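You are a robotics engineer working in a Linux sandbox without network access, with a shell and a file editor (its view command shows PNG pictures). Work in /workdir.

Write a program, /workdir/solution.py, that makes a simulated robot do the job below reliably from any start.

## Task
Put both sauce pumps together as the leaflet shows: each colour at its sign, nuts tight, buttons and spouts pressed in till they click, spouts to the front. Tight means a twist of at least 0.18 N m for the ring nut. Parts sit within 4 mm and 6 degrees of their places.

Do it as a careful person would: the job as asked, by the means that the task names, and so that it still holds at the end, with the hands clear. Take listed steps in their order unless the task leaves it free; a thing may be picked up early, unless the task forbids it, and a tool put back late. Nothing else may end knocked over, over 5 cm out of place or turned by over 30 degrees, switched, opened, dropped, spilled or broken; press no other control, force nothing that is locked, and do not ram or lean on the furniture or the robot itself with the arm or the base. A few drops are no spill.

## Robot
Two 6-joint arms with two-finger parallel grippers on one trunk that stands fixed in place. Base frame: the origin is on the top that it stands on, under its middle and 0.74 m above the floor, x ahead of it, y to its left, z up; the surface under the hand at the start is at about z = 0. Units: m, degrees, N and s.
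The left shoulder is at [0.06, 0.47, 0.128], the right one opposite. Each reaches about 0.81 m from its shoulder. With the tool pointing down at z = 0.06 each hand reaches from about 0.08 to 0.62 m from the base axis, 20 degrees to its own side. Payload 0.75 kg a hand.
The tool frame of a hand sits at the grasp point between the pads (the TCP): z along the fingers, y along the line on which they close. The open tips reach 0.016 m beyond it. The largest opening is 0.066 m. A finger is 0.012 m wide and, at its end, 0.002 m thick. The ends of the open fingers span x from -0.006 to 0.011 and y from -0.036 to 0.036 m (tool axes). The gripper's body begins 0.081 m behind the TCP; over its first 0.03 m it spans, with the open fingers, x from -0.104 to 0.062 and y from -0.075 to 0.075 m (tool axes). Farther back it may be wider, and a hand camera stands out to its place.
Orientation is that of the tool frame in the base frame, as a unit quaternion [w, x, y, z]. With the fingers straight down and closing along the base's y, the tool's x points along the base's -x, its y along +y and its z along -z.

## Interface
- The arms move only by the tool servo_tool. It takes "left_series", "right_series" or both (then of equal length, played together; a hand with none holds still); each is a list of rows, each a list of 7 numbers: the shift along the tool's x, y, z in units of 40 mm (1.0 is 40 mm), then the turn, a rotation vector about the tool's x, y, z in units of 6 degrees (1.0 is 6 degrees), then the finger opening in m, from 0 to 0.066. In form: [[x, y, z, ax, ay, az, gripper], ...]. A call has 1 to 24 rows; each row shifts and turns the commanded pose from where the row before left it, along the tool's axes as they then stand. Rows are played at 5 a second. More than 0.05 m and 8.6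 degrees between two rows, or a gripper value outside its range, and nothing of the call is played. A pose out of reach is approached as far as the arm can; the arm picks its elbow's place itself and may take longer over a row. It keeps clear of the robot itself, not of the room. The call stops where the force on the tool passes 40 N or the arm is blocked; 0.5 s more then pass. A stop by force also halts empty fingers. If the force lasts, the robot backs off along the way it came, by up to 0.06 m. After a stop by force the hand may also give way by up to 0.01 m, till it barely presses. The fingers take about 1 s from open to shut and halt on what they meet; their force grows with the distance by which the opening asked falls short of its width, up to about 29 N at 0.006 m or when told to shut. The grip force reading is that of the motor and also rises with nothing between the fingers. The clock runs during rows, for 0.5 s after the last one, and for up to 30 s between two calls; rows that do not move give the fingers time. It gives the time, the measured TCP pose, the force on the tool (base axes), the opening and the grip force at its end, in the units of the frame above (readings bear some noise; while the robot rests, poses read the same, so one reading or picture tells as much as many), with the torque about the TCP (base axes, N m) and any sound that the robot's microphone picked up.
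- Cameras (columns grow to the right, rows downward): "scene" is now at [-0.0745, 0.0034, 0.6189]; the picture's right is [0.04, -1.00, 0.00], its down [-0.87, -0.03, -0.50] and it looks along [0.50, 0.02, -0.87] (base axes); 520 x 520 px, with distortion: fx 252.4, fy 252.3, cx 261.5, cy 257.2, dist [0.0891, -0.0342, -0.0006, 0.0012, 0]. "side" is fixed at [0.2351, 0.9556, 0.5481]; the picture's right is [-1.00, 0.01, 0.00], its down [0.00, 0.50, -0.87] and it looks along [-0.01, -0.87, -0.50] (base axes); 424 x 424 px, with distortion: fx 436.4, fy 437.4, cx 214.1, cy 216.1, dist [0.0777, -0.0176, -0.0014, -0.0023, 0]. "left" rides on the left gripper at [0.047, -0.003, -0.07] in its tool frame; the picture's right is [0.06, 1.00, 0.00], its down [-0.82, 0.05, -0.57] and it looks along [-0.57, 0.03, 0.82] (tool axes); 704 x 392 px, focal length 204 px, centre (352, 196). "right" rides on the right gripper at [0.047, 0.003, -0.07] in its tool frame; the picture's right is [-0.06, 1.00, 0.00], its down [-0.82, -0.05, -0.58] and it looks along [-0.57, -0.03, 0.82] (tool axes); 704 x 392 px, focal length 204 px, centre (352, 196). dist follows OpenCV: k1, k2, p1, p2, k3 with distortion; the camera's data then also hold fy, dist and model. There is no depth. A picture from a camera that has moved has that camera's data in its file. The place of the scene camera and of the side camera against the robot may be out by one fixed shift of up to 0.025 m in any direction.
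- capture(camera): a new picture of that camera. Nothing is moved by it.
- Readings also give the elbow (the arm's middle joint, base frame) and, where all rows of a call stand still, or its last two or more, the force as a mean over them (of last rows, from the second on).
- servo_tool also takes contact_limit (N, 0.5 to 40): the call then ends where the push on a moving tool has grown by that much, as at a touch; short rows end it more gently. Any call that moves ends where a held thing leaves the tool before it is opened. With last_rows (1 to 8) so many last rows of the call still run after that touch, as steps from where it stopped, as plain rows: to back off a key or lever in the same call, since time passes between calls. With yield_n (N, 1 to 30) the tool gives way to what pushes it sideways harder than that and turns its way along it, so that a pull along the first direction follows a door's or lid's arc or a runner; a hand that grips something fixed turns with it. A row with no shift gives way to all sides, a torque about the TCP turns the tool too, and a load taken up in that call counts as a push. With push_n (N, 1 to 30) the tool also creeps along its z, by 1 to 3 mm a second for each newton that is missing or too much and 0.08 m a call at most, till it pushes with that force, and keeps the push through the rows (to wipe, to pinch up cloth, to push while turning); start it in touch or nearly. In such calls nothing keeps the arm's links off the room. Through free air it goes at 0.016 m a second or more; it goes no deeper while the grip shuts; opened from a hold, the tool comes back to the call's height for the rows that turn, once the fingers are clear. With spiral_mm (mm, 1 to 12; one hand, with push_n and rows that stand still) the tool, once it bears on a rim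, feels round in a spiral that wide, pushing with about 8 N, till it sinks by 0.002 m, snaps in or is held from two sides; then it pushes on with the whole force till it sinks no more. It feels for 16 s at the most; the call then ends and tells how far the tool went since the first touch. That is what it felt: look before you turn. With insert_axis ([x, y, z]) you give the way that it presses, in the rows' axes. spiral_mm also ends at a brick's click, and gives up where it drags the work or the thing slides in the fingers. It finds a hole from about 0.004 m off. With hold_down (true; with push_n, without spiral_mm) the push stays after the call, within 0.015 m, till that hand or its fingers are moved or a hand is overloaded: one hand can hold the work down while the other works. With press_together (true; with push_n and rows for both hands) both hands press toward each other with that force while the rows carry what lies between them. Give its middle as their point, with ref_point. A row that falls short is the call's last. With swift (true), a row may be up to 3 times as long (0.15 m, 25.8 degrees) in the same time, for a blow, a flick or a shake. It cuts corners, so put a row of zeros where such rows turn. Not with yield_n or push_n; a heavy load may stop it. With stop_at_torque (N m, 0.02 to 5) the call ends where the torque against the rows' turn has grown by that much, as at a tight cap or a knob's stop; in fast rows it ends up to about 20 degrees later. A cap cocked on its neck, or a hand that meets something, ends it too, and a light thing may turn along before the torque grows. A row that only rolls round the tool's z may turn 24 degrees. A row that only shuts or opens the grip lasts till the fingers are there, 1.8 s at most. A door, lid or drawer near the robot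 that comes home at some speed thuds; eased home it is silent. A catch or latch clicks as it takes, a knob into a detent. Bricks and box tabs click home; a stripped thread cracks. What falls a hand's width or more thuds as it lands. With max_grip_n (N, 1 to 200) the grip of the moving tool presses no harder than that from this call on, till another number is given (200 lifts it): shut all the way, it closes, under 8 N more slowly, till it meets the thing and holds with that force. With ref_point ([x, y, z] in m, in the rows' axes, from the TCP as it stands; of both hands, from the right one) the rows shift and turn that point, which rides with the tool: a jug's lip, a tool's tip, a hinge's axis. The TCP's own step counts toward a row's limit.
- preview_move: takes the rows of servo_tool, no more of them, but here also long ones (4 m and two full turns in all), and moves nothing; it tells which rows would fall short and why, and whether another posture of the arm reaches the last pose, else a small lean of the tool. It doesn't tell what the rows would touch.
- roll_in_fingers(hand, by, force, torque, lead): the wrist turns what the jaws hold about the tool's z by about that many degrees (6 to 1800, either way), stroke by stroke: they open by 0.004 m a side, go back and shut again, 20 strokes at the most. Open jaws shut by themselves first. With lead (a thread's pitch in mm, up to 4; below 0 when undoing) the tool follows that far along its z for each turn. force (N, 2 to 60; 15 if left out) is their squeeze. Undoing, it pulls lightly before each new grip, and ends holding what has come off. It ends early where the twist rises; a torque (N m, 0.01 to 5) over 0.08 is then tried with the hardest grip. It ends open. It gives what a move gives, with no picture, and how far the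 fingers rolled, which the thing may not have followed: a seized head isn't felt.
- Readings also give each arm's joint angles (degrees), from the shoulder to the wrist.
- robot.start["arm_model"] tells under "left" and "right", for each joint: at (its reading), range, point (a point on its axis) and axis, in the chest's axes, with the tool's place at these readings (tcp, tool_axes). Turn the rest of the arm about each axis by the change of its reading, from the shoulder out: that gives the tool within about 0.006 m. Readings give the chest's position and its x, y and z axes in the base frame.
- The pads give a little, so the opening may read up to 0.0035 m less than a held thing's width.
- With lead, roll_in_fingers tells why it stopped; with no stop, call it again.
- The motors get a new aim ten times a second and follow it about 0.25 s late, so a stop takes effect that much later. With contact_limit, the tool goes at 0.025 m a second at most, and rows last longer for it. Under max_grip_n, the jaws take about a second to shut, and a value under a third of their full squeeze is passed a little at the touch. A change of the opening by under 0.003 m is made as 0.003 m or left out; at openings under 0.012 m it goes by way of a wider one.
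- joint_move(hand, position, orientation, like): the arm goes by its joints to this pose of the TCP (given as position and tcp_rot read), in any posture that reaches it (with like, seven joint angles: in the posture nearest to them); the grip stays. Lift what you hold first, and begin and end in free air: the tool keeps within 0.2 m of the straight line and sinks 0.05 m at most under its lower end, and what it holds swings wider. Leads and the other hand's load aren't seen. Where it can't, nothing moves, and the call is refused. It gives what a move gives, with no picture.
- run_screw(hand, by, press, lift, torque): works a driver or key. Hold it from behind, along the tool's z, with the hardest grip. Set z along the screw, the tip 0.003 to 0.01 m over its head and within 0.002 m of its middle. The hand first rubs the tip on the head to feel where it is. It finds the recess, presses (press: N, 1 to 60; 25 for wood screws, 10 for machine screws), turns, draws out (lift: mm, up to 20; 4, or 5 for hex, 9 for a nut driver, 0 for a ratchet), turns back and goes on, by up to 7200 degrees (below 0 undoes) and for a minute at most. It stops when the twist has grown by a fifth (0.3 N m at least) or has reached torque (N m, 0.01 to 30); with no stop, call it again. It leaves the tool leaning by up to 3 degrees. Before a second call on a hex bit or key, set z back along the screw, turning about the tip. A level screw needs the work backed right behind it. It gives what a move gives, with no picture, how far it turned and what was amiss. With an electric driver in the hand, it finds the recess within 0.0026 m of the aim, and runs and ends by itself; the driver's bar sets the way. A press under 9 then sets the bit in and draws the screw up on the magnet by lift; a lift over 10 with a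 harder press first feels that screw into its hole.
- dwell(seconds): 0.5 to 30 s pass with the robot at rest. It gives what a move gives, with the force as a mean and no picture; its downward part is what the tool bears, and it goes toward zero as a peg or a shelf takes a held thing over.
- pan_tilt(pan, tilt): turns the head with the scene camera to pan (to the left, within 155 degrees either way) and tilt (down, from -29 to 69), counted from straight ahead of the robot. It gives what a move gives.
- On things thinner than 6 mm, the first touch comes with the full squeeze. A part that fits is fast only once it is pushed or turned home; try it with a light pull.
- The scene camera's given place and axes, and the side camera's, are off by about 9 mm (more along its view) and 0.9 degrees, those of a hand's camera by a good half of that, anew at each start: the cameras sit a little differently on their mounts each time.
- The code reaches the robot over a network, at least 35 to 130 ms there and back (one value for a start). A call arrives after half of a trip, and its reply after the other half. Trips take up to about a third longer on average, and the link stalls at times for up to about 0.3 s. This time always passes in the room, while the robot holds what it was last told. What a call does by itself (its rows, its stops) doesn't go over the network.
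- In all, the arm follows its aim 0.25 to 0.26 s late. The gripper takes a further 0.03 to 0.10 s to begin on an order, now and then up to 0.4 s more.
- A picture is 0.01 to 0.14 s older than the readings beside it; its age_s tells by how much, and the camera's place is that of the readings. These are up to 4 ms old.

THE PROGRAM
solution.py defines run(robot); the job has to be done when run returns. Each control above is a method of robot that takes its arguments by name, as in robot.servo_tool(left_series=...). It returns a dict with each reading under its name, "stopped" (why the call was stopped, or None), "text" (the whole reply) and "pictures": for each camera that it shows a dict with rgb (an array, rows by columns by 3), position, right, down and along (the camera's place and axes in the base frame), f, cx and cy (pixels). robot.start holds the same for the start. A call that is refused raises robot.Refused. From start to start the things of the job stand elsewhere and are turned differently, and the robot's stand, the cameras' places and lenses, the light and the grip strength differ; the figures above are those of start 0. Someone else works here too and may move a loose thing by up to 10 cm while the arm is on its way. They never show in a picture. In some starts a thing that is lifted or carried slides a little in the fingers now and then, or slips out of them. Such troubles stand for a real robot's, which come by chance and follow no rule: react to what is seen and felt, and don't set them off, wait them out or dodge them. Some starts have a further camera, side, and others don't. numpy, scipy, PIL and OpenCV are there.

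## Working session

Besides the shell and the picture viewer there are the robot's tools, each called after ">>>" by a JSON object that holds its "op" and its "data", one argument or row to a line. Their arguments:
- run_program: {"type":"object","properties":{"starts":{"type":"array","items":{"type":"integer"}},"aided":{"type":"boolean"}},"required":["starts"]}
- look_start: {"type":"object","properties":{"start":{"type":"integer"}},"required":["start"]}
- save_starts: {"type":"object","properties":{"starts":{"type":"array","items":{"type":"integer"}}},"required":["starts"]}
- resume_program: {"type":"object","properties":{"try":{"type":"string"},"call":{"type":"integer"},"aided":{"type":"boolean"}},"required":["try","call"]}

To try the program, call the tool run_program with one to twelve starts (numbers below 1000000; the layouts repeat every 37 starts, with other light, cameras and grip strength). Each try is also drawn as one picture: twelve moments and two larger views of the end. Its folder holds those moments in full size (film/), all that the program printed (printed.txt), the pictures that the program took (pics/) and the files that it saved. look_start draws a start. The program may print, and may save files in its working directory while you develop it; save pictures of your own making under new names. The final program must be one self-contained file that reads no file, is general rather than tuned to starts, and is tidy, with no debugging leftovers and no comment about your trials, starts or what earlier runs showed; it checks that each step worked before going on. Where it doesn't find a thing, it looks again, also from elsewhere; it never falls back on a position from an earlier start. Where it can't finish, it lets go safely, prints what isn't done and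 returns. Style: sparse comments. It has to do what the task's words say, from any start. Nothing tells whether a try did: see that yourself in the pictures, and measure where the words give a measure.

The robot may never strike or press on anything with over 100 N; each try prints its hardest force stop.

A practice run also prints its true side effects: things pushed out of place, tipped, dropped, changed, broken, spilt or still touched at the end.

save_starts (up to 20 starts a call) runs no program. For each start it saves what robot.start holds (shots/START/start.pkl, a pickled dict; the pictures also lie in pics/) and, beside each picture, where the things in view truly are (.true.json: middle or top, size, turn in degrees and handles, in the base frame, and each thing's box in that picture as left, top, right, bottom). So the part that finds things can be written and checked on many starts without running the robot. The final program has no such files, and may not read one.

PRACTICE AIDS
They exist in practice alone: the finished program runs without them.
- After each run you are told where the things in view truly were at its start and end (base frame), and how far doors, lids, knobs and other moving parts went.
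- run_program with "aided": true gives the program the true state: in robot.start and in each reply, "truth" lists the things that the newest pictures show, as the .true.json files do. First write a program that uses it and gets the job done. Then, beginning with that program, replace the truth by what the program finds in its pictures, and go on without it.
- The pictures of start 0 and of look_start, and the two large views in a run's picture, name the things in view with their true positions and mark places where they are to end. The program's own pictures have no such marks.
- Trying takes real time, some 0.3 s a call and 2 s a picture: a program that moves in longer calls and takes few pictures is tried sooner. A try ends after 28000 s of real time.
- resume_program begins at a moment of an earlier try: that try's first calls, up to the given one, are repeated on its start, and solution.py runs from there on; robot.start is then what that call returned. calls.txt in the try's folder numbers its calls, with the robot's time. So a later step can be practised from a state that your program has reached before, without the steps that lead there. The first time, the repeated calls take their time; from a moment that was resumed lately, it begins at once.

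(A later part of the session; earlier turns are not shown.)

```bash
cd /workdir; sed -n 1,300p src/i_job.py
```

```text
# ---------------------------------------------------------------- the job

STEPS = ('barrel', 'ball', 'spring', 'plunger', 'nut', 'twist', 'button', 'spout')
NECK_TOP, BARREL_TOP, SOCKET_TOP, ROD_TOP = 0.0153, 0.0273, 0.0133, 0.0593
NUT_ROOF, TIGHT_NUT, THREAD_PITCH, TIGHT_TWIST = 0.025, 0.0033, 0.003, 0.48
# Heights of a part's origin over the stand's plate: as it comes in, as it is let go, and at home.
HEIGHTS = {'barrel': (NECK_TOP, -0.055, -0.0647), 'ball': (BARREL_TOP + 0.007, BARREL_TOP + 0.012, -0.0527),
           'spring': (BARREL_TOP, BARREL_TOP - 0.022, -0.0547), 'plunger': (BARREL_TOP, 0.001, -0.0047),
           'nut': (ROD_TOP - NUT_ROOF, 0.0143, 0.0123), 'button': (ROD_TOP, 0.0483, 0.0483), 'spout': (SOCKET_TOP, 0.0, 0.0)}
CLICKING = ('button', 'spout')
IN_SIGHT, STAND_CLOSE_BY = {'ball': 0.22, 'spout': 0.26}, 0.34
DETOUR = 6.0
# Places to try at a seat; x is along the camera's line of sight.
NUDGES = np.vstack([np.array([[0, 0, 0], [0, 0, 0], [1, 0, 0], [-1, 0, 0], [0, 1, 0], [0, -1, 0]]) * 0.0015, circle(8) * 0.0027])


class Job:
    def __init__(self, robot):
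        self.rig = Rig(robot)
        self.arms = self.rig.arms
        self.pumps = {colour: {} for colour in Stand.NECKS}
        self.room, self.origin, self.doubted = None, None, []
        self.failures, self.stand_lost, self.stand_confirmed = 0, False, False

    # ------------------------------------------------------------ looking

    def survey(self):
        views = []
        for arm in self.arms:
            arm.anchor()
            arm.follow(arm.sweep([REST]))
        for arm in self.arms:
            for q in survey_joints(arm.side):
                arm.follow(arm.sweep([q]))
                views.append(arm.look())
            arm.follow(arm.sweep([REST]))
        errors, points = calibrate(views, match_features(views))
        for arm in self.arms:
            arm.errors = errors[arm.side]
        self.room = Room(views, points)
        self.find_parts(views)

    def find_parts(self, views):
        """Finds the loose parts. Any that the views leave in doubt are sought from close by."""
        room = self.room
        doubts = room.find_parts(views)
        cells = grid([0.15, 0.32, 0.48], np.linspace(-0.52, 0.52, 7), [room.floor + 0.02]).reshape(-1, 3)
        cells = np.vstack([cells[gap(cells, ROBOT + room.stand.blocks) > 0], room.stand.p + 0.02 * UP])
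        seen = sum(view.shows(cells, room.blockers()) / norm(cells - view.C, axis=1) ** 2 for view in views)
        places = [(name, place) for rank in range(3) for name in doubts for place in doubts[name][rank:rank + 1]]
        for wanted, place in places + [(None, cell) for cell in cells[np.argsort(seen)]]:
            missing = [name for name in WANTED if room.missing(KINDS[name]) > 0]
            if wanted in missing or missing and not wanted:
                arm = self.arms[int(place[1] < 0)]
                close = self.look_from(arm, vantages(arm, place, self.blocks(arm), room.blockers()))
                for name in missing if len(close) > 1 else ():
                    room.look_for(KINDS[name], close, np.repeat(place[:2], 2) + [-0.12, 0.12] * 2, 0.95 ** self.failures)
                dbg('SEEK', wanted, place, len(close), missing)

    def look_from(self, arm, places):
        """Pictures from those of the joint positions that the empty hand can safely come to."""
        views, arm.opening = [], OPEN
        for q in places:
            if np.isfinite(q).all() and clearances(*arm.spheres(q[None], OPEN), self.blocks(arm)).min() > 0.015:
                with contextlib.suppress(NoWay):
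                    self.go(arm, q)
                    views.append(arm.look())
        return views

    def look_around(self):
        """Looks over the table anew, from other places each time."""
        free = [arm for arm in self.arms if not arm.held]
        views = [v for arm in free for v in self.look_from(arm, survey_joints(arm.side, self.rig.dice))]
        before = self.room.surveyed_stand
        self.room.find_stand_again(views)
        self.stand_lost, self.stand_confirmed = False, self.stand_lost and norm(self.room.stand.p - before.p) < 0.005
        if free == self.arms:
            self.find_parts(views)
        dbg('LOOKED', len(views), {k: self.room.missing(KINDS[k]) for k in WANTED if self.room.missing(KINDS[k])}, dev_loose(self))

    def fit_stand(self, view, near, blockers=()):
        """Fits the stand to a close picture, which also makes up for the arm's remaining error at this place.

        Returns False if the picture shows that the stand has gone from there."""
        room, stand = self.room, self.room.surveyed_stand
        blockers = [*blockers, *room.fitted]
        guesses = [stand.copy(), shifted(stand, [view], blockers, flat_shifts(0.012))]
        for guess in guesses:
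            fit(guess, [view], blockers, [0.002, 0.002, 0.0005, 1e-5, 1e-5, 0.004], (0.002, 0.001, 0.0005, 0.0003), pivot=near)
            guess.score = edge_score(guess, [view], blockers)[0]
        count = len(stand.edges(view, blockers)[0])
        if count < 40:
            dbg('  stand hidden', count)
            return True
        best = guesses[int(guesses[1].score > guesses[0].score + 0.03)]
        dbg('  stand moved', (best.at((near - stand.p) @ stand.R) - near) * 1000, '%.1f' % deg(turn_of(best.R @ stand.R.T)[2]), 'score %.2f n %d' % (best.score, count));show(view, best)
        if best.score * (count + 40) / (count + 10) < STAND_CLOSE_BY:
            return False
        room.move_stand(best)
        return True

    def check_stand(self, view, near, blockers=()):
        if not self.fit_stand(view, near, blockers) and not self.stand_confirmed:
            self.stand_lost = True
            raise Trouble('the stand is not where it was')

    def relocate(self, thing, view):
        """Fits a loose part to a close picture. Returns how far it is from where it was thought to be."""
        blockers, shifts = self.room.blockers(thing), flat_shifts(0.024)
        scores = close_score(thing, view, blockers, shifts) - 4 * norm(shifts, axis=1)
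        best = polished(thing.copy(shifts[scores.argmax()]), view, blockers, STANDING)
        dbg('  relocate', (best.p - thing.p) * 1000, 'score %.2f' % best.score);show(view, best)
        if best.score < IN_SIGHT.get(thing.kind.name, 0.3):
            if any(norm(thing.p - p) < 0.006 for p in self.doubted):
                return 0.0
            self.doubted.append(thing.p)
            raise Trouble(f'the {thing.kind.name} is not where it was')
        moved, thing.p, thing.R = norm(best.p - thing.p), best.p, best.R
        return moved

    def inspect(self, arm, view=None, touched=False):
        """Measures how the part sits in the fingers. Returns whether it has slid or swung."""
        self.check_hold(arm)
        if arm.held.kind.name == 'ball':
            return False
        view, before, (p, R) = view or arm.look(), self.in_room(arm), arm.pose
        grasped = arm.grasped.carried_to(p, R)
        now = in_fingers([grasped] + [before] * int(displaced(before, grasped)), view, arm.at(PAD), R[:, 1], touched)
        moved = displaced(now, before)
        dbg('  in hand' + ' MOVED' * int(moved), (now.seen_from(p, R).p - arm.grasped.p) * 1000, deg(turn_of(R.T @ now.R @ arm.grasped.R.T)), 'score %.2f' % now.score, 'width %.1f' % (arm.width * 1000), dev_error(self, now));show(view, now)
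        arm.held = now.seen_from(p, R)
        return moved

    def seat_views(self, arm, thing):
        if thing.kind.name in SUNK:
            neck = np.r_[thing.p[:2], self.room.stand.p[2]]
            for each, height in itertools.product((arm, self.other(arm)), (0.14, 0.17)):
                yield from self.look_from(each, [overhead(each, neck + height * UP, self.blocks(each))])
        else:
            yield arm.look()
            for q in vantages(arm, thing.middle, self.blocks(arm), []):
                yield from self.look_from(arm, [q])

    def is_seated(self, arm, thing):
        for view in self.seat_views(arm, thing):
            self.fit_stand(view, thing.p)
            score = seated_score(thing, view, self.room.blockers(thing))
            dbg('  seated', thing.kind.name, '%.2f' % score);show(view, thing, label='seated');dev_seated(self, thing, view)
            if score > 1:
                return True
        return False

    # ------------------------------------------------------------ moving

    def other(self, arm):
        return self.arms[arm is self.arms[0]]

    def blocks(self, arm, without=None):
        return self.room.blocks(without) + self.other(arm).blocks(REST)

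    def go(self, arm, q):
        if np.isnan(q).any():
            raise NoWay('out of reach')
        if np.abs(self.other(arm).q - REST).max() > 0.15:
            self.other(arm).travel(REST, self.room.blocks() + arm.blocks(arm.q))
        try:
            arm.travel(q, self.blocks(arm))
        except NoWay:
            arm.travel(REST, self.blocks(arm))
            arm.travel(q, self.blocks(arm))

    def in_room(self, arm):
        return arm.held.carried_to(*arm.pose)

    def check_hold(self, arm):
        if arm.width < 0.5 * GRIPS[arm.held.kind.sort][1]:
            name, arm.held = arm.held.kind.name, None
            raise Trouble(f'the {name} has left the fingers')

    def take(self, arm, thing, p, R):
        dbg('take', arm.name, thing.kind.name, 'tilt %.0f' % between(R[:, 2], -UP), thing.p, 'lying' * (not upright(thing)))
        wanted = thing.seen_from(p, R)
        arm.opening = open_for(thing)
        self.go(arm, arm.raised(arm.solve(p + 0.04 * UP, R), 0.025))
        if self.relocate(thing, arm.look()) > 0.006:
            return
        R, doubted = thing.R @ wanted.R.T, any(norm(thing.p - p) < 0.006 for p in self.doubted)
        p = thing.p - R @ wanted.p
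        arm.glide(p + 0.04 * UP, R)
        arm.hone(PAD, p + R @ PAD + 0.04 * UP, R, 0.002, 0.005)
        if arm.glide(p + 0.003 * UP, R, 0.008):
            raise Trouble(f'something is in the way to the {thing.kind.name}')
        miss = arm.hone(PAD, p + R @ PAD, R, 0.001, 0.0015)
        arm.grip(0.0)
        dbg('  miss', miss * 1000, 'width %.1f' % (arm.width * 1000), dev_error(self, thing))
        if abs(arm.width + 0.0015 - GRIPS[thing.kind.sort][1]) > 0.0045:
            self.room.vacant += [(thing.kind.name, thing.at(thing.kind.core))] * (arm.width < 0.003 and doubted)
            arm.grip(open_for(thing))
            raise Trouble(f'the fingers have missed the {thing.kind.name}')
        p, R = arm.pose
        held, point = thing.seen_from(p, R), (grip_point(thing) - p) @ R
        held = held.copy(point * [0, -1, 0])
        if thing.kind.name != 'ball':
            held = held.turned(swing(held.R[:, 2], unit(held.R[:, 2] * [1, 0, 1])), point * [1, 0, 1])
            held = polished(held.carried_to(p, R), arm.look(), [], STANDING, pivot=arm.at(PAD))
            held.pattern = coil_pattern(held, arm.view, UNMOVED)[0] if thing.kind.name == 'spring' else None
            held = held.seen_from(p, R)
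        arm.held = arm.grasped = held
        self.room.loose.remove(thing)
        self.origin = spot_of(thing)
        arm.glide(p + 0.04 * UP, R, 0.006)
        self.inspect(arm)

    def offer(self, arm, seat):
        """Brings the held part over its seat and looks at both. Returns the hand's axes for going on."""
        for _ in range(3):
            cost, R = puts(arm, arm.held, seat, self.blocks(arm), SLACK)
            if not np.isfinite(cost):
                raise Trouble('the seat is out of reach')
            q = arm.raised(arm.solve(seat.entry + HOVER * UP - R @ arm.held.p, R, SLACK), headroom(arm.held))
            self.go(arm, peeking(arm, q, seat, self.room, self.blocks(arm)) if seat.base is self.room.stand else q)
            view, before = arm.look(), seat.entry
            moved = self.inspect(arm, view)
            if seat.base is self.room.stand:
                self.check_stand(view, seat.entry, [self.in_room(arm)])
            if not moved and norm(seat.entry - before) < 0.006:
                break
        if seat.rod:
            blockers = [self.in_room(arm)] + self.room.blockers(seat.rod)
            fit(seat.rod, [view], blockers, np.r_[0.0003, 0.0003, 0.0002, rad([2, 2, 0.1])])
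            dbg('  rod', (seat.entry - seat.home)[:2] * 1000, 'score %.2f' % edge_score(seat.rod, [view], blockers)[0]);show(view, seat.rod)
        return R

    def level(self, arm, seat, R):
        """The hand's axes near R that turn the held part as its seat wants it."""
        if arm.held.kind.name == 'ball':
            return R
        options = seat.axes @ arm.held.R.T
        return options[np.einsum('nij,ij->n', options, R).argmax()]

    def line_up(self, arm, seat, R, nudge):
        """Holds the part just over its seat, so that the mouth that goes in first is in line."""
        mouth = NUT_ROOF * UP * (seat.rod is not None)
        goal = seat.entry + nudge + HOVER * UP
        for tries in range(5):
            R = self.level(arm, seat, R)
            arm.anchor()
            if norm(self.in_room(arm).p - goal) > 0.008 or norm(turn_of(R @ arm.pose[1].T)) > rad(3.5):
                q = arm.solve(goal - R @ arm.held.p, R, 2 * SLACK)
                if np.isnan(q).any():
                    raise Trouble('the seat is out of reach')
                rise = np.clip(self.in_room(arm).p[2] - goal[2], 0.004, headroom(arm.held) - 0.012)
                arm.follow(arm.sweep([arm.raised(q, rise), q], 0.008))
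            miss = arm.hone(arm.held.at(mouth), goal + mouth, R, 0.0006, 0.0025)
            dbg('  hone', miss * 1000, 'lean %.1f' % between(self.in_room(arm).R[:, 2], UP))
            moved = self.inspect(arm)
            if not moved and norm((self.in_room(arm).at(mouth) - goal)[:2]) < 0.001 + 0.0003 * tries:
                return R
        raise Trouble('the part does not stay put in the fingers')

    def lower(self, arm, height):
        """Lowers the held part straight down. Returns how far over that height it has come to rest."""
        arm.steer(arm.held.p, np.r_[self.in_room(arm).p[:2], height])
        return self.in_room(arm).p[2] - height

    def sink(self, arm, seat, R):
        """Lowers a part that is lined up. Returns whether it has gone in."""
        gate, sort = seat.entry[2], arm.held.kind.sort
        short = self.lower(arm, gate - 0.008)
        if 0.003 < short < 0.0075:
            short = self.lower(arm, gate - 0.012) - 0.004
        if sort != 'spring':
            self.inspect(arm, touched=True)
        dbg('  sunk', (self.in_room(arm).p - seat.entry) * 1000, arm.reading('contact_force'))
        if self.in_room(arm).p[2] > gate - 0.0035:
            return False
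        if sort in CLICKING:
            return True
        if sort == 'nut':
            arm.hone(arm.held.p, np.r_[seat.release[:2], self.in_room(arm).p[2]], R, 0.0008, 0.004)
            self.lower(arm, seat.release[2])
        else:
            arm.glide(seat.release - R @ arm.held.p, R, 0.005)
        dbg('  down', (self.in_room(arm).p - seat.release) * 1000, arm.reading('contact_force'))
        return self.in_room(arm).p[2] < seat.release[2] + 0.005

    def press(self, arm, clicks):
        """Presses the held part down till it clicks; each joint bears its share, so that the push is upright."""
        q = arm.q
        share = -arm.jacobian(q, arm.held.p)[2]
        for depth in np.arange(0.006, 0.045, 0.004):
            if self.rig.clicks > clicks and depth > 0.006:
                break
            stopped = arm.play([arm.command(q + depth * share / (share @ share), np.clip(8 * share, -1, 1))] * 2)
            dbg('  press %.0f' % (depth * 1000), self.in_room(arm).p * 1000, arm.reading('contact_force'), deg(arm.q - q))
            if stopped or arm.reading('contact_force')[2] > 36:
                break
        arm.follow([arm.q])
        return self.rig.clicks > clicks
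```

```bash
cd /workdir; sed -n 300,580p src/i_job.py; cat w/e_1.py w/build.sh w/dev.py
```

```text
    def enter(self, arm, seat):
        """Leads the held part into its seat."""
        R, sort, clicks = self.offer(arm, seat), arm.held.kind.sort, self.rig.clicks
        for nudge in NUDGES @ rz(np.arctan2(R[1, 0], R[0, 0])).T:
            R = self.line_up(arm, seat, R, nudge)
            if sort == 'ball':
                return
            inside = self.sink(arm, seat, R)
            if sort in CLICKING and seat.colour and (inside or self.rig.clicks > clicks):
                inside = self.press(arm, clicks)
            if inside:
                return
            dbg('  BLOCKED')
            rise = seat.entry[2] + HOVER - self.in_room(arm).p[2]
            arm.lift(rise) if rise > 0.02 else self.lower(arm, seat.entry[2] + HOVER)
            self.inspect(arm, touched=True)
        raise Trouble(f'the {arm.held.kind.name} does not go in')

    def let_go(self, arm):
        self.check_hold(arm)
        thing = self.in_room(arm)
        arm.grip(open_for(thing, 0.012))
        arm.held = thing.pattern = None
        arm.lift(0.055)
        return thing

    def fit_part(self, arm, seat):
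        self.enter(arm, seat)
        thing = self.let_go(arm)
        self.confirm(arm, thing.put(seat.home, swing(thing.R[:, 2], UP) @ thing.R), seat.colour)

    def confirm(self, arm, thing, colour):
        self.room.fitted.append(thing)
        self.pumps[colour][thing.kind.sort] = thing
        if not self.is_seated(arm, thing):
            self.room.fitted.remove(self.pumps[colour].pop(thing.kind.sort))
            raise Trouble(f'the {thing.kind.name} does not show in its seat')

    def set_down(self, arm, seat):
        if seat.base is self.room.stand:
            self.enter(arm, seat)
        else:
            R = self.level(arm, seat, self.offer(arm, seat))
            arm.glide(seat.entry + HOVER * UP - R @ arm.held.p, R, 0.006)
            arm.hone(arm.held.p, seat.entry + 0.003 * UP, R, 0.003, 0.002)
            self.inspect(arm)
            self.lower(arm, seat.entry[2] - 0.001)
            dbg('  set down', (self.in_room(arm).p - seat.entry) * 1000, 'tilt %.0f' % between(R[:, 2], -UP))
        thing = self.let_go(arm)
        thing.p[2], thing.R = seat.home[2], seat.axes[np.einsum('nij,ij->n', seat.axes, thing.R).argmax()]
        self.room.loose.append(thing)
        self.relocate(thing, arm.look())

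    def tighten(self, colour):
        """Screws a nut down in long strokes with a light grip, and twists it tight with a firm one."""
        stand, nut = self.room.stand, self.pumps[colour]['nut']
        spot = Stand.NECKS[colour] + 0.022 * UP
        arm = min(self.arms, key=lambda arm: norm((nut.p - shoulder(arm.side))[:2]))
        R = hand_down(deg(np.arctan2(*(nut.p - shoulder(arm.side))[1::-1])))
        arm.opening = OPEN
        self.go(arm, arm.raised(arm.solve(stand.at(spot) - R @ PAD, R, rad(10)), 0.06))
        self.check_stand(arm.look(), nut.p)
        pivot = stand.at(spot)
        q = arm.solve(pivot - R @ PAD, R, rad(10))
        start, end = free_roll(arm, q, self.room.fixed)[::-arm.side]
        arm.follow(arm.sweep([arm.raised(q, 0.03)], 0.008))
        arm.hone(PAD, pivot + 0.03 * UP, R, 0.002, 0.005)
        arm.glide(pivot - R @ PAD, R, 0.008)
        dbg('tighten', colour, arm.name, (arm.at(PAD) - pivot) * 1000, deg(arm.q), deg([start, end]))
        if norm(arm.at(PAD) - pivot) > 0.009:
            raise Trouble('the fingers do not come down beside the nut')
        turned, tight = 0.0, False
        while not tight and turned < rad(1800):
            arm.roll(np.r_[q[:5], start], pivot)
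            miss = arm.hone(PAD, pivot, arm.pose[1], 0.001, 0.002)
            arm.grip(0.0, 8)
            if self.has_nut(arm):
                pitch = THREAD_PITCH * abs(end - start) / (2 * np.pi)
                stopped = arm.roll(np.r_[arm.q[:5], end], pivot, pitch, rad(7), stop_at_torque=0.13)
                dbg('  stroke', '%.0f' % deg(turned + abs(arm.q[5] - start)), miss * 1000, (arm.at(PAD) - pivot) * 1000, arm.reading('moment'), 'width %.1f tilt %.1f' % (arm.width * 1000, between(arm.pose[1][:, 2], -UP)))
                tight = stopped and self.cinch(arm)
            turned += max(abs(arm.q[5] - start), rad(120))
            arm.grip(OPEN)
            arm.anchor()
        arm.lift(0.06)
        view = arm.look()
        self.fit_stand(view, nut.p)
        heights = np.arange(-0.002, 0.013, 0.001)
        nut.p = stand.at(Stand.NECKS[colour] + TIGHT_NUT * UP)
        scores = edge_score(nut, [view], [], heights[:, None] * UP)
        dbg('  tight', tight, scores);show(view, nut, label='tight');dev_seated(self, nut, view)
        if not tight or heights[scores.argmax()] > 0.0035:
            nut.p = nut.p + heights[scores.argmax()] * UP
            raise Trouble(f'the {colour} pump\'s nut is not down and tight')
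        self.pumps[colour]['twist'] = nut

    def has_nut(self, arm):
        return abs(arm.width + 0.001 - GRIPS['nut'][1]) < 0.004

    def cinch(self, arm):
        """Twists on with a firm grip. Returns whether the nut is tight."""
        if self.has_nut(arm):
            arm.grip(0.0)
        for _ in range(12):
            if not self.has_nut(arm) or arm.servo([[0, 0, 0, 0, 0, 0.2, 0.0]]):
                break
            dbg('    cinch %.1f %.2f' % (deg(arm.q[5]), arm.reading('moment')[2]))
            if arm.reading('moment')[2] > TIGHT_TWIST:
                arm.servo([[0, 0, 0, 0, 0, -0.3, 0.0]])
                return True
        return False

    # ------------------------------------------------------------ deciding

    def seat(self, sort, colour):
        stand, point = self.room.stand, Stand.NECKS[colour]
        if sort == 'spout':
            return Seat(stand, point + Stand.TO_SOCKET, HEIGHTS[sort], (stand.R @ rz(-np.pi / 2))[None], colour)
        return Seat(stand, point, HEIGHTS[sort], colour=colour, rod=self.pumps[colour].get('plunger') if sort == 'nut' else None)

    def seats(self, thing):
        sort = thing.kind.sort
        return [self.seat(sort, colour) for colour, pump in self.pumps.items()
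                if sort not in pump and thing.kind.name in (sort, f'{colour} {sort}')]

    def spots(self, thing):
        """Free places where a part may wait; a spout stands up only in a socket."""
        if thing.kind.name != 'spout':
            return self.table_spots(thing)
        sockets = [Seat(self.room.stand, seat.point, (SOCKET_TOP, 0.005, 0.002)) for seat in self.seats(thing)]
        return [seat for seat in sockets if all(norm(t.p - seat.home) > 0.02 for t in self.room.loose + [thing])]

    def table_spots(self, thing):
        room = self.room
        points = grid(np.arange(0.1, 0.46, 0.015), np.arange(-0.36, 0.361, 0.015), [room.floor + 0.022]).reshape(-1, 3)
        rims = gap(points - 0.012 * UP, [b for tray in room.trays for b in tray.blocks[:4]])
        tall = [b for b in room.blocks(thing) if b.middle[2] + b.half[-1] > room.floor + 0.02]
        space = np.where(rims > 0.028, np.minimum(gap(points, tall), 0.11), 0) - 0.1 * np.abs(points[:, 1])
        spots = []
        while len(spots) < 10 and space.max() > 0.02:
            point = points[space.argmax()] * [1, 1, 0]
            space[norm((points - point)[:, :2], axis=1) < 0.08] = 0
            spots.append(Seat(Thing(None, point, np.eye(3)), 0 * UP, [room.floor_at(point) - thing.shape.bottom] * 3))
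        return spots

    def carries(self, thing, seats):
        """For each seat, the best way there: cost, hand position, hand axes, arm, seat."""
        options = [(arm, self.blocks(arm, thing)) for arm in self.arms]
        options = [(arm, takes(arm, thing, blocks), blocks) for arm, blocks in options]
        return [min(((*best_carry(arm, thing, ways, seat, blocks), arm, seat) for arm, ways, blocks in options),
                    key=lambda way: way[0]) for seat in seats]

    def righting(self, thing, without=None):
        """The cost of taking a lying part at such a slant that it can be stood up."""
        return min([np.inf] + [cost for arm in self.arms for cost, _, R in takes(arm, thing, self.blocks(arm, without))
                               if R[:, 2] @ thing.R[:, 2] < -0.55])

    def beds(self, thing):
        """Seats on which a lying part could be laid anew, each with the cost of standing it up from there."""
        beds, middle, rims = [], thing.middle, [b for tray in self.room.trays for b in tray.blocks[:4]]
        for spot, angle in itertools.product(self.table_spots(thing), rad(np.arange(0, 360, 30))):
            there = thing.turned(rz(angle), middle).copy(spot.home - [*middle[:2], self.room.floor_at(middle)])
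            if gap(there.at(thing.shape.cloud), rims).min() > 0.008:
                beds.append((self.righting(there), spot_of(there)))
        return sorted(beds, key=lambda bed: bed[0])[:24]

    def detour(self, thing, seat):
        """The best way to set a part down where, and so that, it can be taken on to its seat."""
        best, spots = (np.inf,), self.spots(thing)
        self.room.loose.remove(thing)
        for way in sorted(self.carries(thing, spots), key=lambda way: way[0]):
            if way[0] < best[0]:
                _, p, R, arm, spot = way
                there = thing.put(spot.home, puts(arm, thing.seen_from(p, R), spot, self.blocks(arm))[1] @ R.T @ thing.R)
                onward = self.carries(there, [seat])[0][0]
                best = min(best, (way[0] + (onward if upright(thing) else min(onward, 4)), *way[1:]), key=lambda way: way[0])
        if best[0] > 8 and not upright(thing) and (beds := self.beds(thing)):
            for (onward, _), way in zip(beds, self.carries(thing, [bed for _, bed in beds])):
                best = min(best, (way[0] + onward + 5, *way[1:]), key=lambda way: way[0])
        self.room.loose.append(thing)
        return best

    def plan(self, sort):
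        """The next carry: parts are matched to pumps for the least trouble, and the hardest goes first."""
        things = [t for t in self.room.loose if t.kind.sort == sort]
        for thing in things:
            if sort == 'spring' and not upright(thing):
                either = min(thing, thing.turned(rz(np.pi), thing.middle), key=lambda end: self.righting(end, thing))
                thing.p, thing.R = either.p, either.R
        ways = {(thing, way[4].colour): way for thing in things for way in self.carries(thing, self.seats(thing))}
        matches = [pairs for pairs in itertools.combinations(ways, len(things)) if len(set(itertools.chain(*pairs))) == 2 * len(pairs)]
        match = min(matches, key=lambda pairs: sum(min(ways[pair][0], 20) for pair in pairs))
        thing, colour = max(match, key=lambda pair: ways[pair][0])
        way = ways[thing, colour]
        if way[0] > DETOUR and sort != 'ball':
            other = self.detour(thing, way[4])
            dbg('DETOUR?', '%.1f %.1f' % (way[0], other[0]))
            way = other if other[0] + DETOUR < way[0] else way
        dbg('STEP', sort, colour, '%.1f' % way[0], [round(float(w[0]), 1) for w in ways.values()])
        if not np.isfinite(way[0]):
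            self.room.vacant += [(thing.kind.name, thing.at(thing.kind.core))] * (not plain(thing))
            raise Trouble(f'there is no way to bring the {thing.kind.name}')
        return thing, *way[1:]

    def nearest(self, arm, seats):
        """The seat that the held part is brought to most easily, or None."""
        costs = [puts(arm, arm.held, seat, self.blocks(arm), SLACK)[0] for seat in seats]
        return seats[np.argmin(costs)] if np.isfinite(costs).any() else None

    def advance(self, step, colour):
        if step == 'twist':
            return self.tighten(colour)
        arm = next((arm for arm in self.arms if arm.held), None)
        if arm:
            seats = self.seats(arm.held) if self.failures % 2 or step in ('ball', 'spout') else []
            seat = self.nearest(arm, seats) or self.nearest(arm, self.spots(arm.held)) or self.nearest(arm, [self.origin])
            if not seat:
                raise Trouble(f'there is no place for the {arm.held.kind.name}')
        elif any(thing.kind.sort == step for thing in self.room.loose):
            thing, p, R, arm, seat = self.plan(step)
            self.take(arm, thing, p, R)
        else:
            # A part that is nowhere else may be in its seat.
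            kind, seat = KINDS.get(step) or KINDS[f'{colour} {step}'], self.seat(step, colour)
            return self.confirm(self.arms[int(seat.home[1] < 0)], Thing(kind.shape, seat.home, seat.axes[0], kind), colour)
        if arm.held:
            (self.fit_part if seat.colour else self.set_down)(arm, seat)

    def withdraw(self):
        for arm in self.arms:
            if arm.held:
                with contextlib.suppress(Trouble):
                    self.check_hold(arm)
            if arm.pose[0][2] < 0.25:
                arm.lift(0.05)

    def recover(self):
        self.withdraw()
        if self.stand_lost or not any(arm.held for arm in self.arms):
            self.look_around()

    def undone(self):
        return [(step, colour) for step in STEPS for colour, pump in self.pumps.items() if step not in pump]

    def work(self):
        troubled = False
        for _ in range(70):
            left = self.undone()
            if not left or self.failures > 3:
                return
            try:
                if troubled:
                    self.recover()
                troubled = False
                self.advance(*left[0])
            except Trouble as trouble:
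                print('Trying again:', trouble);dbg('TROUBLE', trouble)
                troubled, self.failures = True, self.failures + 1
            if self.undone() != left:
                self.failures, self.stand_confirmed = 0, False;dev_state(self)

    def finish(self):
        """Sets down what is still held and takes the hands clear."""
        for arm in self.arms:
            for places in (self.spots, lambda _: [self.origin], self.table_spots, self.table_spots):
                with contextlib.suppress(Trouble):
                    if self.undone():
                        self.withdraw()
                    if arm.held and (spot := self.nearest(arm, places(arm.held))):
                        self.set_down(arm, spot)
            with contextlib.suppress(Trouble):
                self.go(arm, REST)


def main(robot):
    job=Job(robot)
    if STATE: dev_restore(job,STATE)
    else: job.survey();dbg('SURVEY',{k:job.room.missing(KINDS[k]) for k in WANTED if job.room.missing(KINDS[k])},' '.join('%s%d'%(t.kind.sort[:3],t.score*100) for t in job.room.loose));dev_state(job)
    job.work();job.finish()
    dbg('DONE',job.rig.reply['clock'],job.undone());print('UNDONE',job.undone()[:1])
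#!/bin/bash
# build.sh exp.py [state.pkl] -> dev solution
cd /workdir; cat src/*.py w/dev.py $1 > solution.py
if [ -n "$2" ]; then python3 - "$2" >> solution.py <<'X'
import sys,base64
f=sys.argv[1];print("import base64\nSTATE=_pk.loads(base64.b64decode(%r))\nDEV['base']=%d"%(base64.b64encode(open(f,'rb').read()),int(f.split('state')[-1][:-4])))
X
else echo "STATE=None" >> solution.py; fi
cat >> solution.py <<'X'
def run(robot):
    try: main(robot)
    except Exception:
        dbg(_tb.format_exc());print('EXC',_tb.format_exc()[-50:])
    finally: dev_save()
X
python3 -m py_compile solution.py
# ---- development harness
import pickle as _pk, time as _tm, traceback as _tb
np.set_printoptions(precision=2,suppress=True,linewidth=200)
DEV={'calls':[],'views':[],'notes':[]}
_logf=open('dbg.txt','w')
def dbg(*a):
    print(f"[{len(DEV['calls'])+DEV.get('base',0)}]",*a,file=_logf,flush=True)
_call0=Rig.call
def _call(self,tool,**k):
    r=_call0(self,tool,**k)
    DEV['calls'].append((tool,k,{a:b for a,b in r.items() if a not in('pictures','text')}))
    if r.get('stopped'): dbg('  STOP',tool,r['stopped'][:150])
    ex={a:b for a,b in r.items() if a not in self.robot.start and a not in('taken',) and 'joints allow' not in a}
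    ex={a:b for a,b in ex.items() if 'mean' not in a and a!='truth'}
    if ex: dbg('  EXTRA',ex)
    return r
Rig.call=_call
_look0=Arm.look
def _look(self,*a,**k):
    v=_look0(self,*a,**k);v.n=len(DEV['views']);v.call=len(DEV['calls']);v.truth=DEV['calls'][-1][2].get('truth');v.held=self.held and (self.held.kind.name,self.held.p,self.held.R);DEV['views'].append({a:b for a,b in v.__dict__.items() if a in('side','q','opening','f','centre','size','told','C','R','n','call','truth','tag','hand','held')})
    return v
Arm.look=_look
def dev_save():
    import resource;dbg('MEM',resource.getrusage(0).ru_maxrss//1024,'CPU %.0f'%_tm.process_time())
    _pk.dump(DEV,open('log.pkl','wb'))
_shots=[]
def show(v,*things,label=''):
    t=things[0];c=t.at(t.kind.core) if t.kind else t.p;u=v.project(c);s=2 if t.kind else 1;w,h=(352,300)
    if not t.kind: u=np.array([352,120.])
    u=np.clip(u,[88,75],[616,317]) if t.kind else u
    M=np.array([[-s,0,w/2+s*u[0]],[0,-s,h/2+s*u[1]]]);im=cv2.warpAffine(np.ascontiguousarray(v.rgb[:,:,::-1]),M,(w,h),flags=cv2.INTER_CUBIC)
    for t in things:
        for q in v.project(t.edges(v,[])[0])@M[:,:2].T+M[:,2]: cv2.circle(im,(int(q[0]*8),int(q[1]*8)),7,(0,255,0),-1,cv2.LINE_AA,3)
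    cv2.putText(im,f"{len(_shots)} [{len(DEV['calls'])}] {label}",(3,14),0,.5,(255,255,0),2);cv2.imwrite(f'show{len(_shots):03d}.jpg',im);_shots.append(0)
def dev_state(job):
    rm=job.room
    def enc(t): return None if t is None else (t.kind.name if t.kind else type(t.shape).__name__,t.p,t.R)
    S=dict(off=DEV.get('off'),rows={a.name:a.rows for a in job.arms},stand0=enc(rm.surveyed_stand),arms=[(a.errors,a.opening,a.aim,enc(a.held)) for a in job.arms],stand=enc(rm.stand),floor=rm.floor,trays=[enc(t) for t in rm.trays],
      fixed=[(b.middle,b.half,b.R) for b in rm.fixed],cloth=[(b.middle,b.half,b.R) for b in rm.cloth],holders=[(b.middle,b.half,b.R) for b in rm.holders],loose=[enc(t) for t in rm.loose],pumps={c:{k:enc(t) for k,t in p.items()} for c,p in job.pumps.items()})
    n=len(DEV['calls'])+DEV.get('base',0);_pk.dump(S,open(f'state{n}.pkl','wb'));dbg('STATE',n)
def dev_restore(job,S):
    def dec(e):
        if e is None: return None
        return Thing(KINDS[e[0]].shape,e[1],e[2],KINDS[e[0]]) if e[0] in KINDS else Thing(globals()[e[0]](),e[1],e[2])
    for a,(e,o,aim,h) in zip(job.arms,S['arms']): a.errors,a.opening,a.aim,a.held=e,o,aim,dec(h);a.grasped=a.held;a.rows=S.get('rows',{}).get(a.name,0)
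    rm=job.room=Room.__new__(Room);rm.stand=dec(S['stand']);rm.stand.score=.5;rm.surveyed_stand=dec(S.get('stand0',S['stand']));rm.floor=S['floor'];rm.trays=[dec(t) for t in S['trays']]
    rm.vacant=[];rm.cloth=[Block(*b) for b in S.get('cloth',[])];rm.fixed=[Block(*b) for b in S['fixed']];rm.holders=[Block(*b) for b in S['holders']];rm.loose=[dec(t) for t in S['loose']]
    job.pumps={c:{k:dec(t) for k,t in p.items()} for c,p in S['pumps'].items()};rm.fitted=[t for p in job.pumps.values() for k,t in p.items() if k!='twist']
    for p in job.pumps.values():
        if 'twist' in p: p['twist']=p['nut']
#END_RESTORE
_NM={'barrel':'pump barrel','ball':'valve ball','spring':'pump spring','nut':'ring nut','red button':'red pump button','yellow button':'yellow pump button'}
def _truths():
    T=[c[2]['truth'] for c in DEV['calls'][-40:] if c[2].get('truth')]
    return (T[-1]['things'] if isinstance(T[-1],dict) else T[-1]) if T else []
def _mid(t): return t.at([.0349,0,.0365] if t.kind.name=='spout' else [0,0,(t.shape.height+t.shape.bottom)/2])
def _true(job,thing):
    T=_truths()
    for t in T:
        if t['name']=='sauce stand': DEV['stand']=t
    if 'stand' not in DEV: return None,None
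    off=job.room.stand.p-np.r_[DEV['stand']['centre'][:2],.1257]
    C=[(t,np.array(t['centre'])+off) for t in T if t['name']==_NM.get(thing.kind.name,thing.kind.name)]
    return min(C,key=lambda c:norm(c[1]-_mid(thing))) if C else (None,None)
def dev_error(job,thing):
    t,c=_true(job,thing)
    return '' if t is None else 'ERR %.0f,%.0f,%.0f t%d/%d'%(*((_mid(thing)-c)*1000),between(thing.R[:,2],UP),t['tilt'])
def dev_seated(job,thing,view):
    t,c=_true(job,thing);DEV['views'][-1]['seated']=(thing.kind.name,thing.p,thing.R,job.room.stand.p,job.room.stand.R)
    if t: dbg('   T',t['name'],np.array(t['centre'])*1000,'tilt',t['tilt'],'dyaw %.0f'%((t['yaw']-DEV['stand']['yaw']+180)%360-180),'stand',np.array(DEV['stand']['centre'])*1000,DEV['stand']['yaw'])
def dev_loose(job):
    return ' '.join('%s%d'%(t.kind.sort[:3],t.score*100)+('' if t.R[2,2]>.99 else '(t%d %s %s)'%(between(t.R[:,2],UP),np.round(t.p*1000),dev_error(job,t))) for t in job.room.loose)
```

```bash
cd /workdir; ls runs | tail -20; grep -n "" runs/035_start66/dbg.txt | sed -n 1,400p | grep -n -i -E "plunger|SURVEY|TROUBLE|STATE" | head -30; awk '/STEP plunger/{f=1} f{print; n++} n>40{exit}' runs/035_start66/dbg.txt | cut -c1-170
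```

```text
032_start24
032_start26
032_start33
032_start35
032_start45
033_start24
034_start11
034_start12
034_start13
034_start18
034_start20
034_start29
034_start35
035_start21
035_start22
035_start23
035_start27
035_start28
035_start30
035_start66
1:1:[74] SURVEY {} but70 but77 plu54 plu32 nut56 nut53 bar69 bar56 spo52 spo42 spr44 spr39 bal58 bal49
2:2:[74] STATE 74
18:18:[99] STATE 99
34:34:[123] STATE 123
45:45:[146] STATE 146
55:55:[163] STATE 163
70:70:[189] STATE 189
85:85:[211] STATE 211
86:86:[211] STEP plunger yellow 0.6 [0.2, 0.6]
87:87:[211] take left yellow plunger tilt 7 [0.24 0.38 0.01] 
203:203:[379] TROUBLE the yellow plunger does not go in
320:320:[548] TROUBLE the yellow plunger does not go in
325:325:[559] STEP plunger red 0.2 [0.2, 0.1]
326:326:[559] take right red plunger tilt 8 [ 0.21 -0.15  0.  ] 
338:338:[581]   seated red plunger 1.61
339:339:[581]    T red plunger [170.  41. 153.] tilt 0 dyaw 86 stand [231.  35.  71.] 8.0
340:340:[581] STATE 581
341:341:[581] STEP plunger yellow 0.1 [0.1]
342:342:[581] take left yellow plunger tilt 0 [0.41 0.3  0.01] 
354:354:[602]   seated yellow plunger 1.79
355:355:[602]    T yellow plunger [289.  59. 153.] tilt 0 dyaw 28 stand [231.  35.  71.] 8.0
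356:356:[602] STATE 602
360:360:[604] TROUBLE the nut is not where it was
378:378:[703] STATE 703
395:395:[728] STATE 728
[211] STEP plunger yellow 0.6 [0.2, 0.6]
[211] take left yellow plunger tilt 7 [0.24 0.38 0.01] 
[213]   relocate [-0.   -0.05 -0.02] score 0.38
[218]   miss [-0.55  0.04 -1.1 ] width 9.0 ERR -3,2,2 t1/9
[221]   in hand [-0.18  0.22 -0.02] [-0.08 -0.17  0.  ] score 0.31 width 9.0 ERR -5,2,3 t1/9
[223]   in hand [-0.29  0.23 -0.03] [-0.06 -0.26  0.01] score 0.24 width 9.0 ERR -5,-2,2 t2/9
[223]   stand moved [ 0.05 -0.52 -0.12] 0.1 score 0.59 n 138
[226]   hone [-0.08 -0.21 -1.56] lean 0.2
[227]   in hand [-0.26  0.68 -0.03] [-0.2  -0.2   0.06] score 0.29 width 8.6 ERR -5,-1,2 t0/10
[229]   in hand [0.67 0.28 0.07] [-0.09  0.56  0.06] score 0.29 width 8.6 ERR -6,-2,2 t2/11
[229]   sunk [-1.18  0.29 -8.53] [ 0.4 -0.2 -0.7]
[230]   down [-0.64 -1.36 14.4 ] [-0.1  0.9  8.9]
[230]   BLOCKED
[232]   in hand [0.16 0.08 0.02] [-0.01  0.15  0.01] score 0.26 width 8.6 ERR -5,-2,2 t3/9
[238]   hone [-0.5   0.27  3.25] lean 0.1
[239]   in hand [-0.07  1.04 -0.  ] [-0.33 -0.07  0.07] score 0.28 width 8.6 ERR -5,-1,1 t0/10
[241]   in hand [ 0.73 -0.93  0.07] [ 0.23  0.65 -0.1 ] score 0.29 width 8.6 ERR -5,-2,1 t1/10
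[241]   sunk [ 0.25 -1.6  -6.11] [ 4.9 -8.5  5. ]
[242]   down [-0.32 -1.74 12.74] [0.  0.3 7.1]
[242]   BLOCKED
[244]   in hand [-0.14  0.69 -0.01] [-0.18 -0.12  0.03] score 0.29 width 8.6 ERR -5,-1,1 t3/9
[247]   hone [ 0.17 -0.56 -1.23] lean 0.1
[248]   in hand [-0.68  0.75 -0.07] [-0.21 -0.6   0.05] score 0.29 width 8.6 ERR -5,-1,1 t0/10
[250]   in hand [1.07 0.39 0.11] [-0.1   0.91  0.08] score 0.28 width 8.6 ERR -6,-2,1 t2/10
[250]   sunk [-2.16  0.29 -6.34] [-8.9 12.4 -9.8]
[251]   down [-2.07 -0.93 14.01] [-3.6  4.6  6.3]
[251]   BLOCKED
[253]   in hand [-0.2   1.16 -0.02] [-0.35 -0.18  0.04] score 0.25 width 8.6 ERR -5,-1,1 t3/9
[255]   hone [ 0.29  0.42 -0.13] lean 0.1
[256]   in hand [ 0.41 -0.24  0.04] [ 0.07  0.36 -0.01] score 0.26 width 8.6 ERR -6,-3,1 t0/10
[258]   hone [-0.39  0.09  0.01] lean 0.3
[259]   in hand [-0.21  0.89 -0.02] [-0.28 -0.18  0.06] score 0.28 width 8.6 ERR -5,-1,1 t0/10
[261]   hone [-0.21  0.46 -0.49] lean 0.1
[262]   in hand [ 0.3  -0.48  0.03] [ 0.12  0.26 -0.04] score 0.27 width 8.6 ERR -5,-3,1 t0/10
[264]   hone [-0.57 -0.23 -0.24] lean 0.2
[265]   in hand [-0.33  0.55 -0.03] [-0.16 -0.31  0.03] score 0.23 width 8.6 ERR -5,-2,1 t0/10
[267]   in hand [ 0.75 -0.44  0.08] [ 0.13  0.66 -0.04] score 0.28 width 8.6 ERR -5,-3,1 t1/11
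[267]   sunk [-0.15 -0.6  -6.93] [ 0.5 -1.2  0.4]
[268]   down [-1.   -1.09 11.79] [-8.9 11.5 -2. ]
[268]   BLOCKED
[270]   in hand [-0.25  1.05 -0.02] [-0.31 -0.22  0.01] score 0.26 width 8.6 ERR -5,-1,1 t4/9
```

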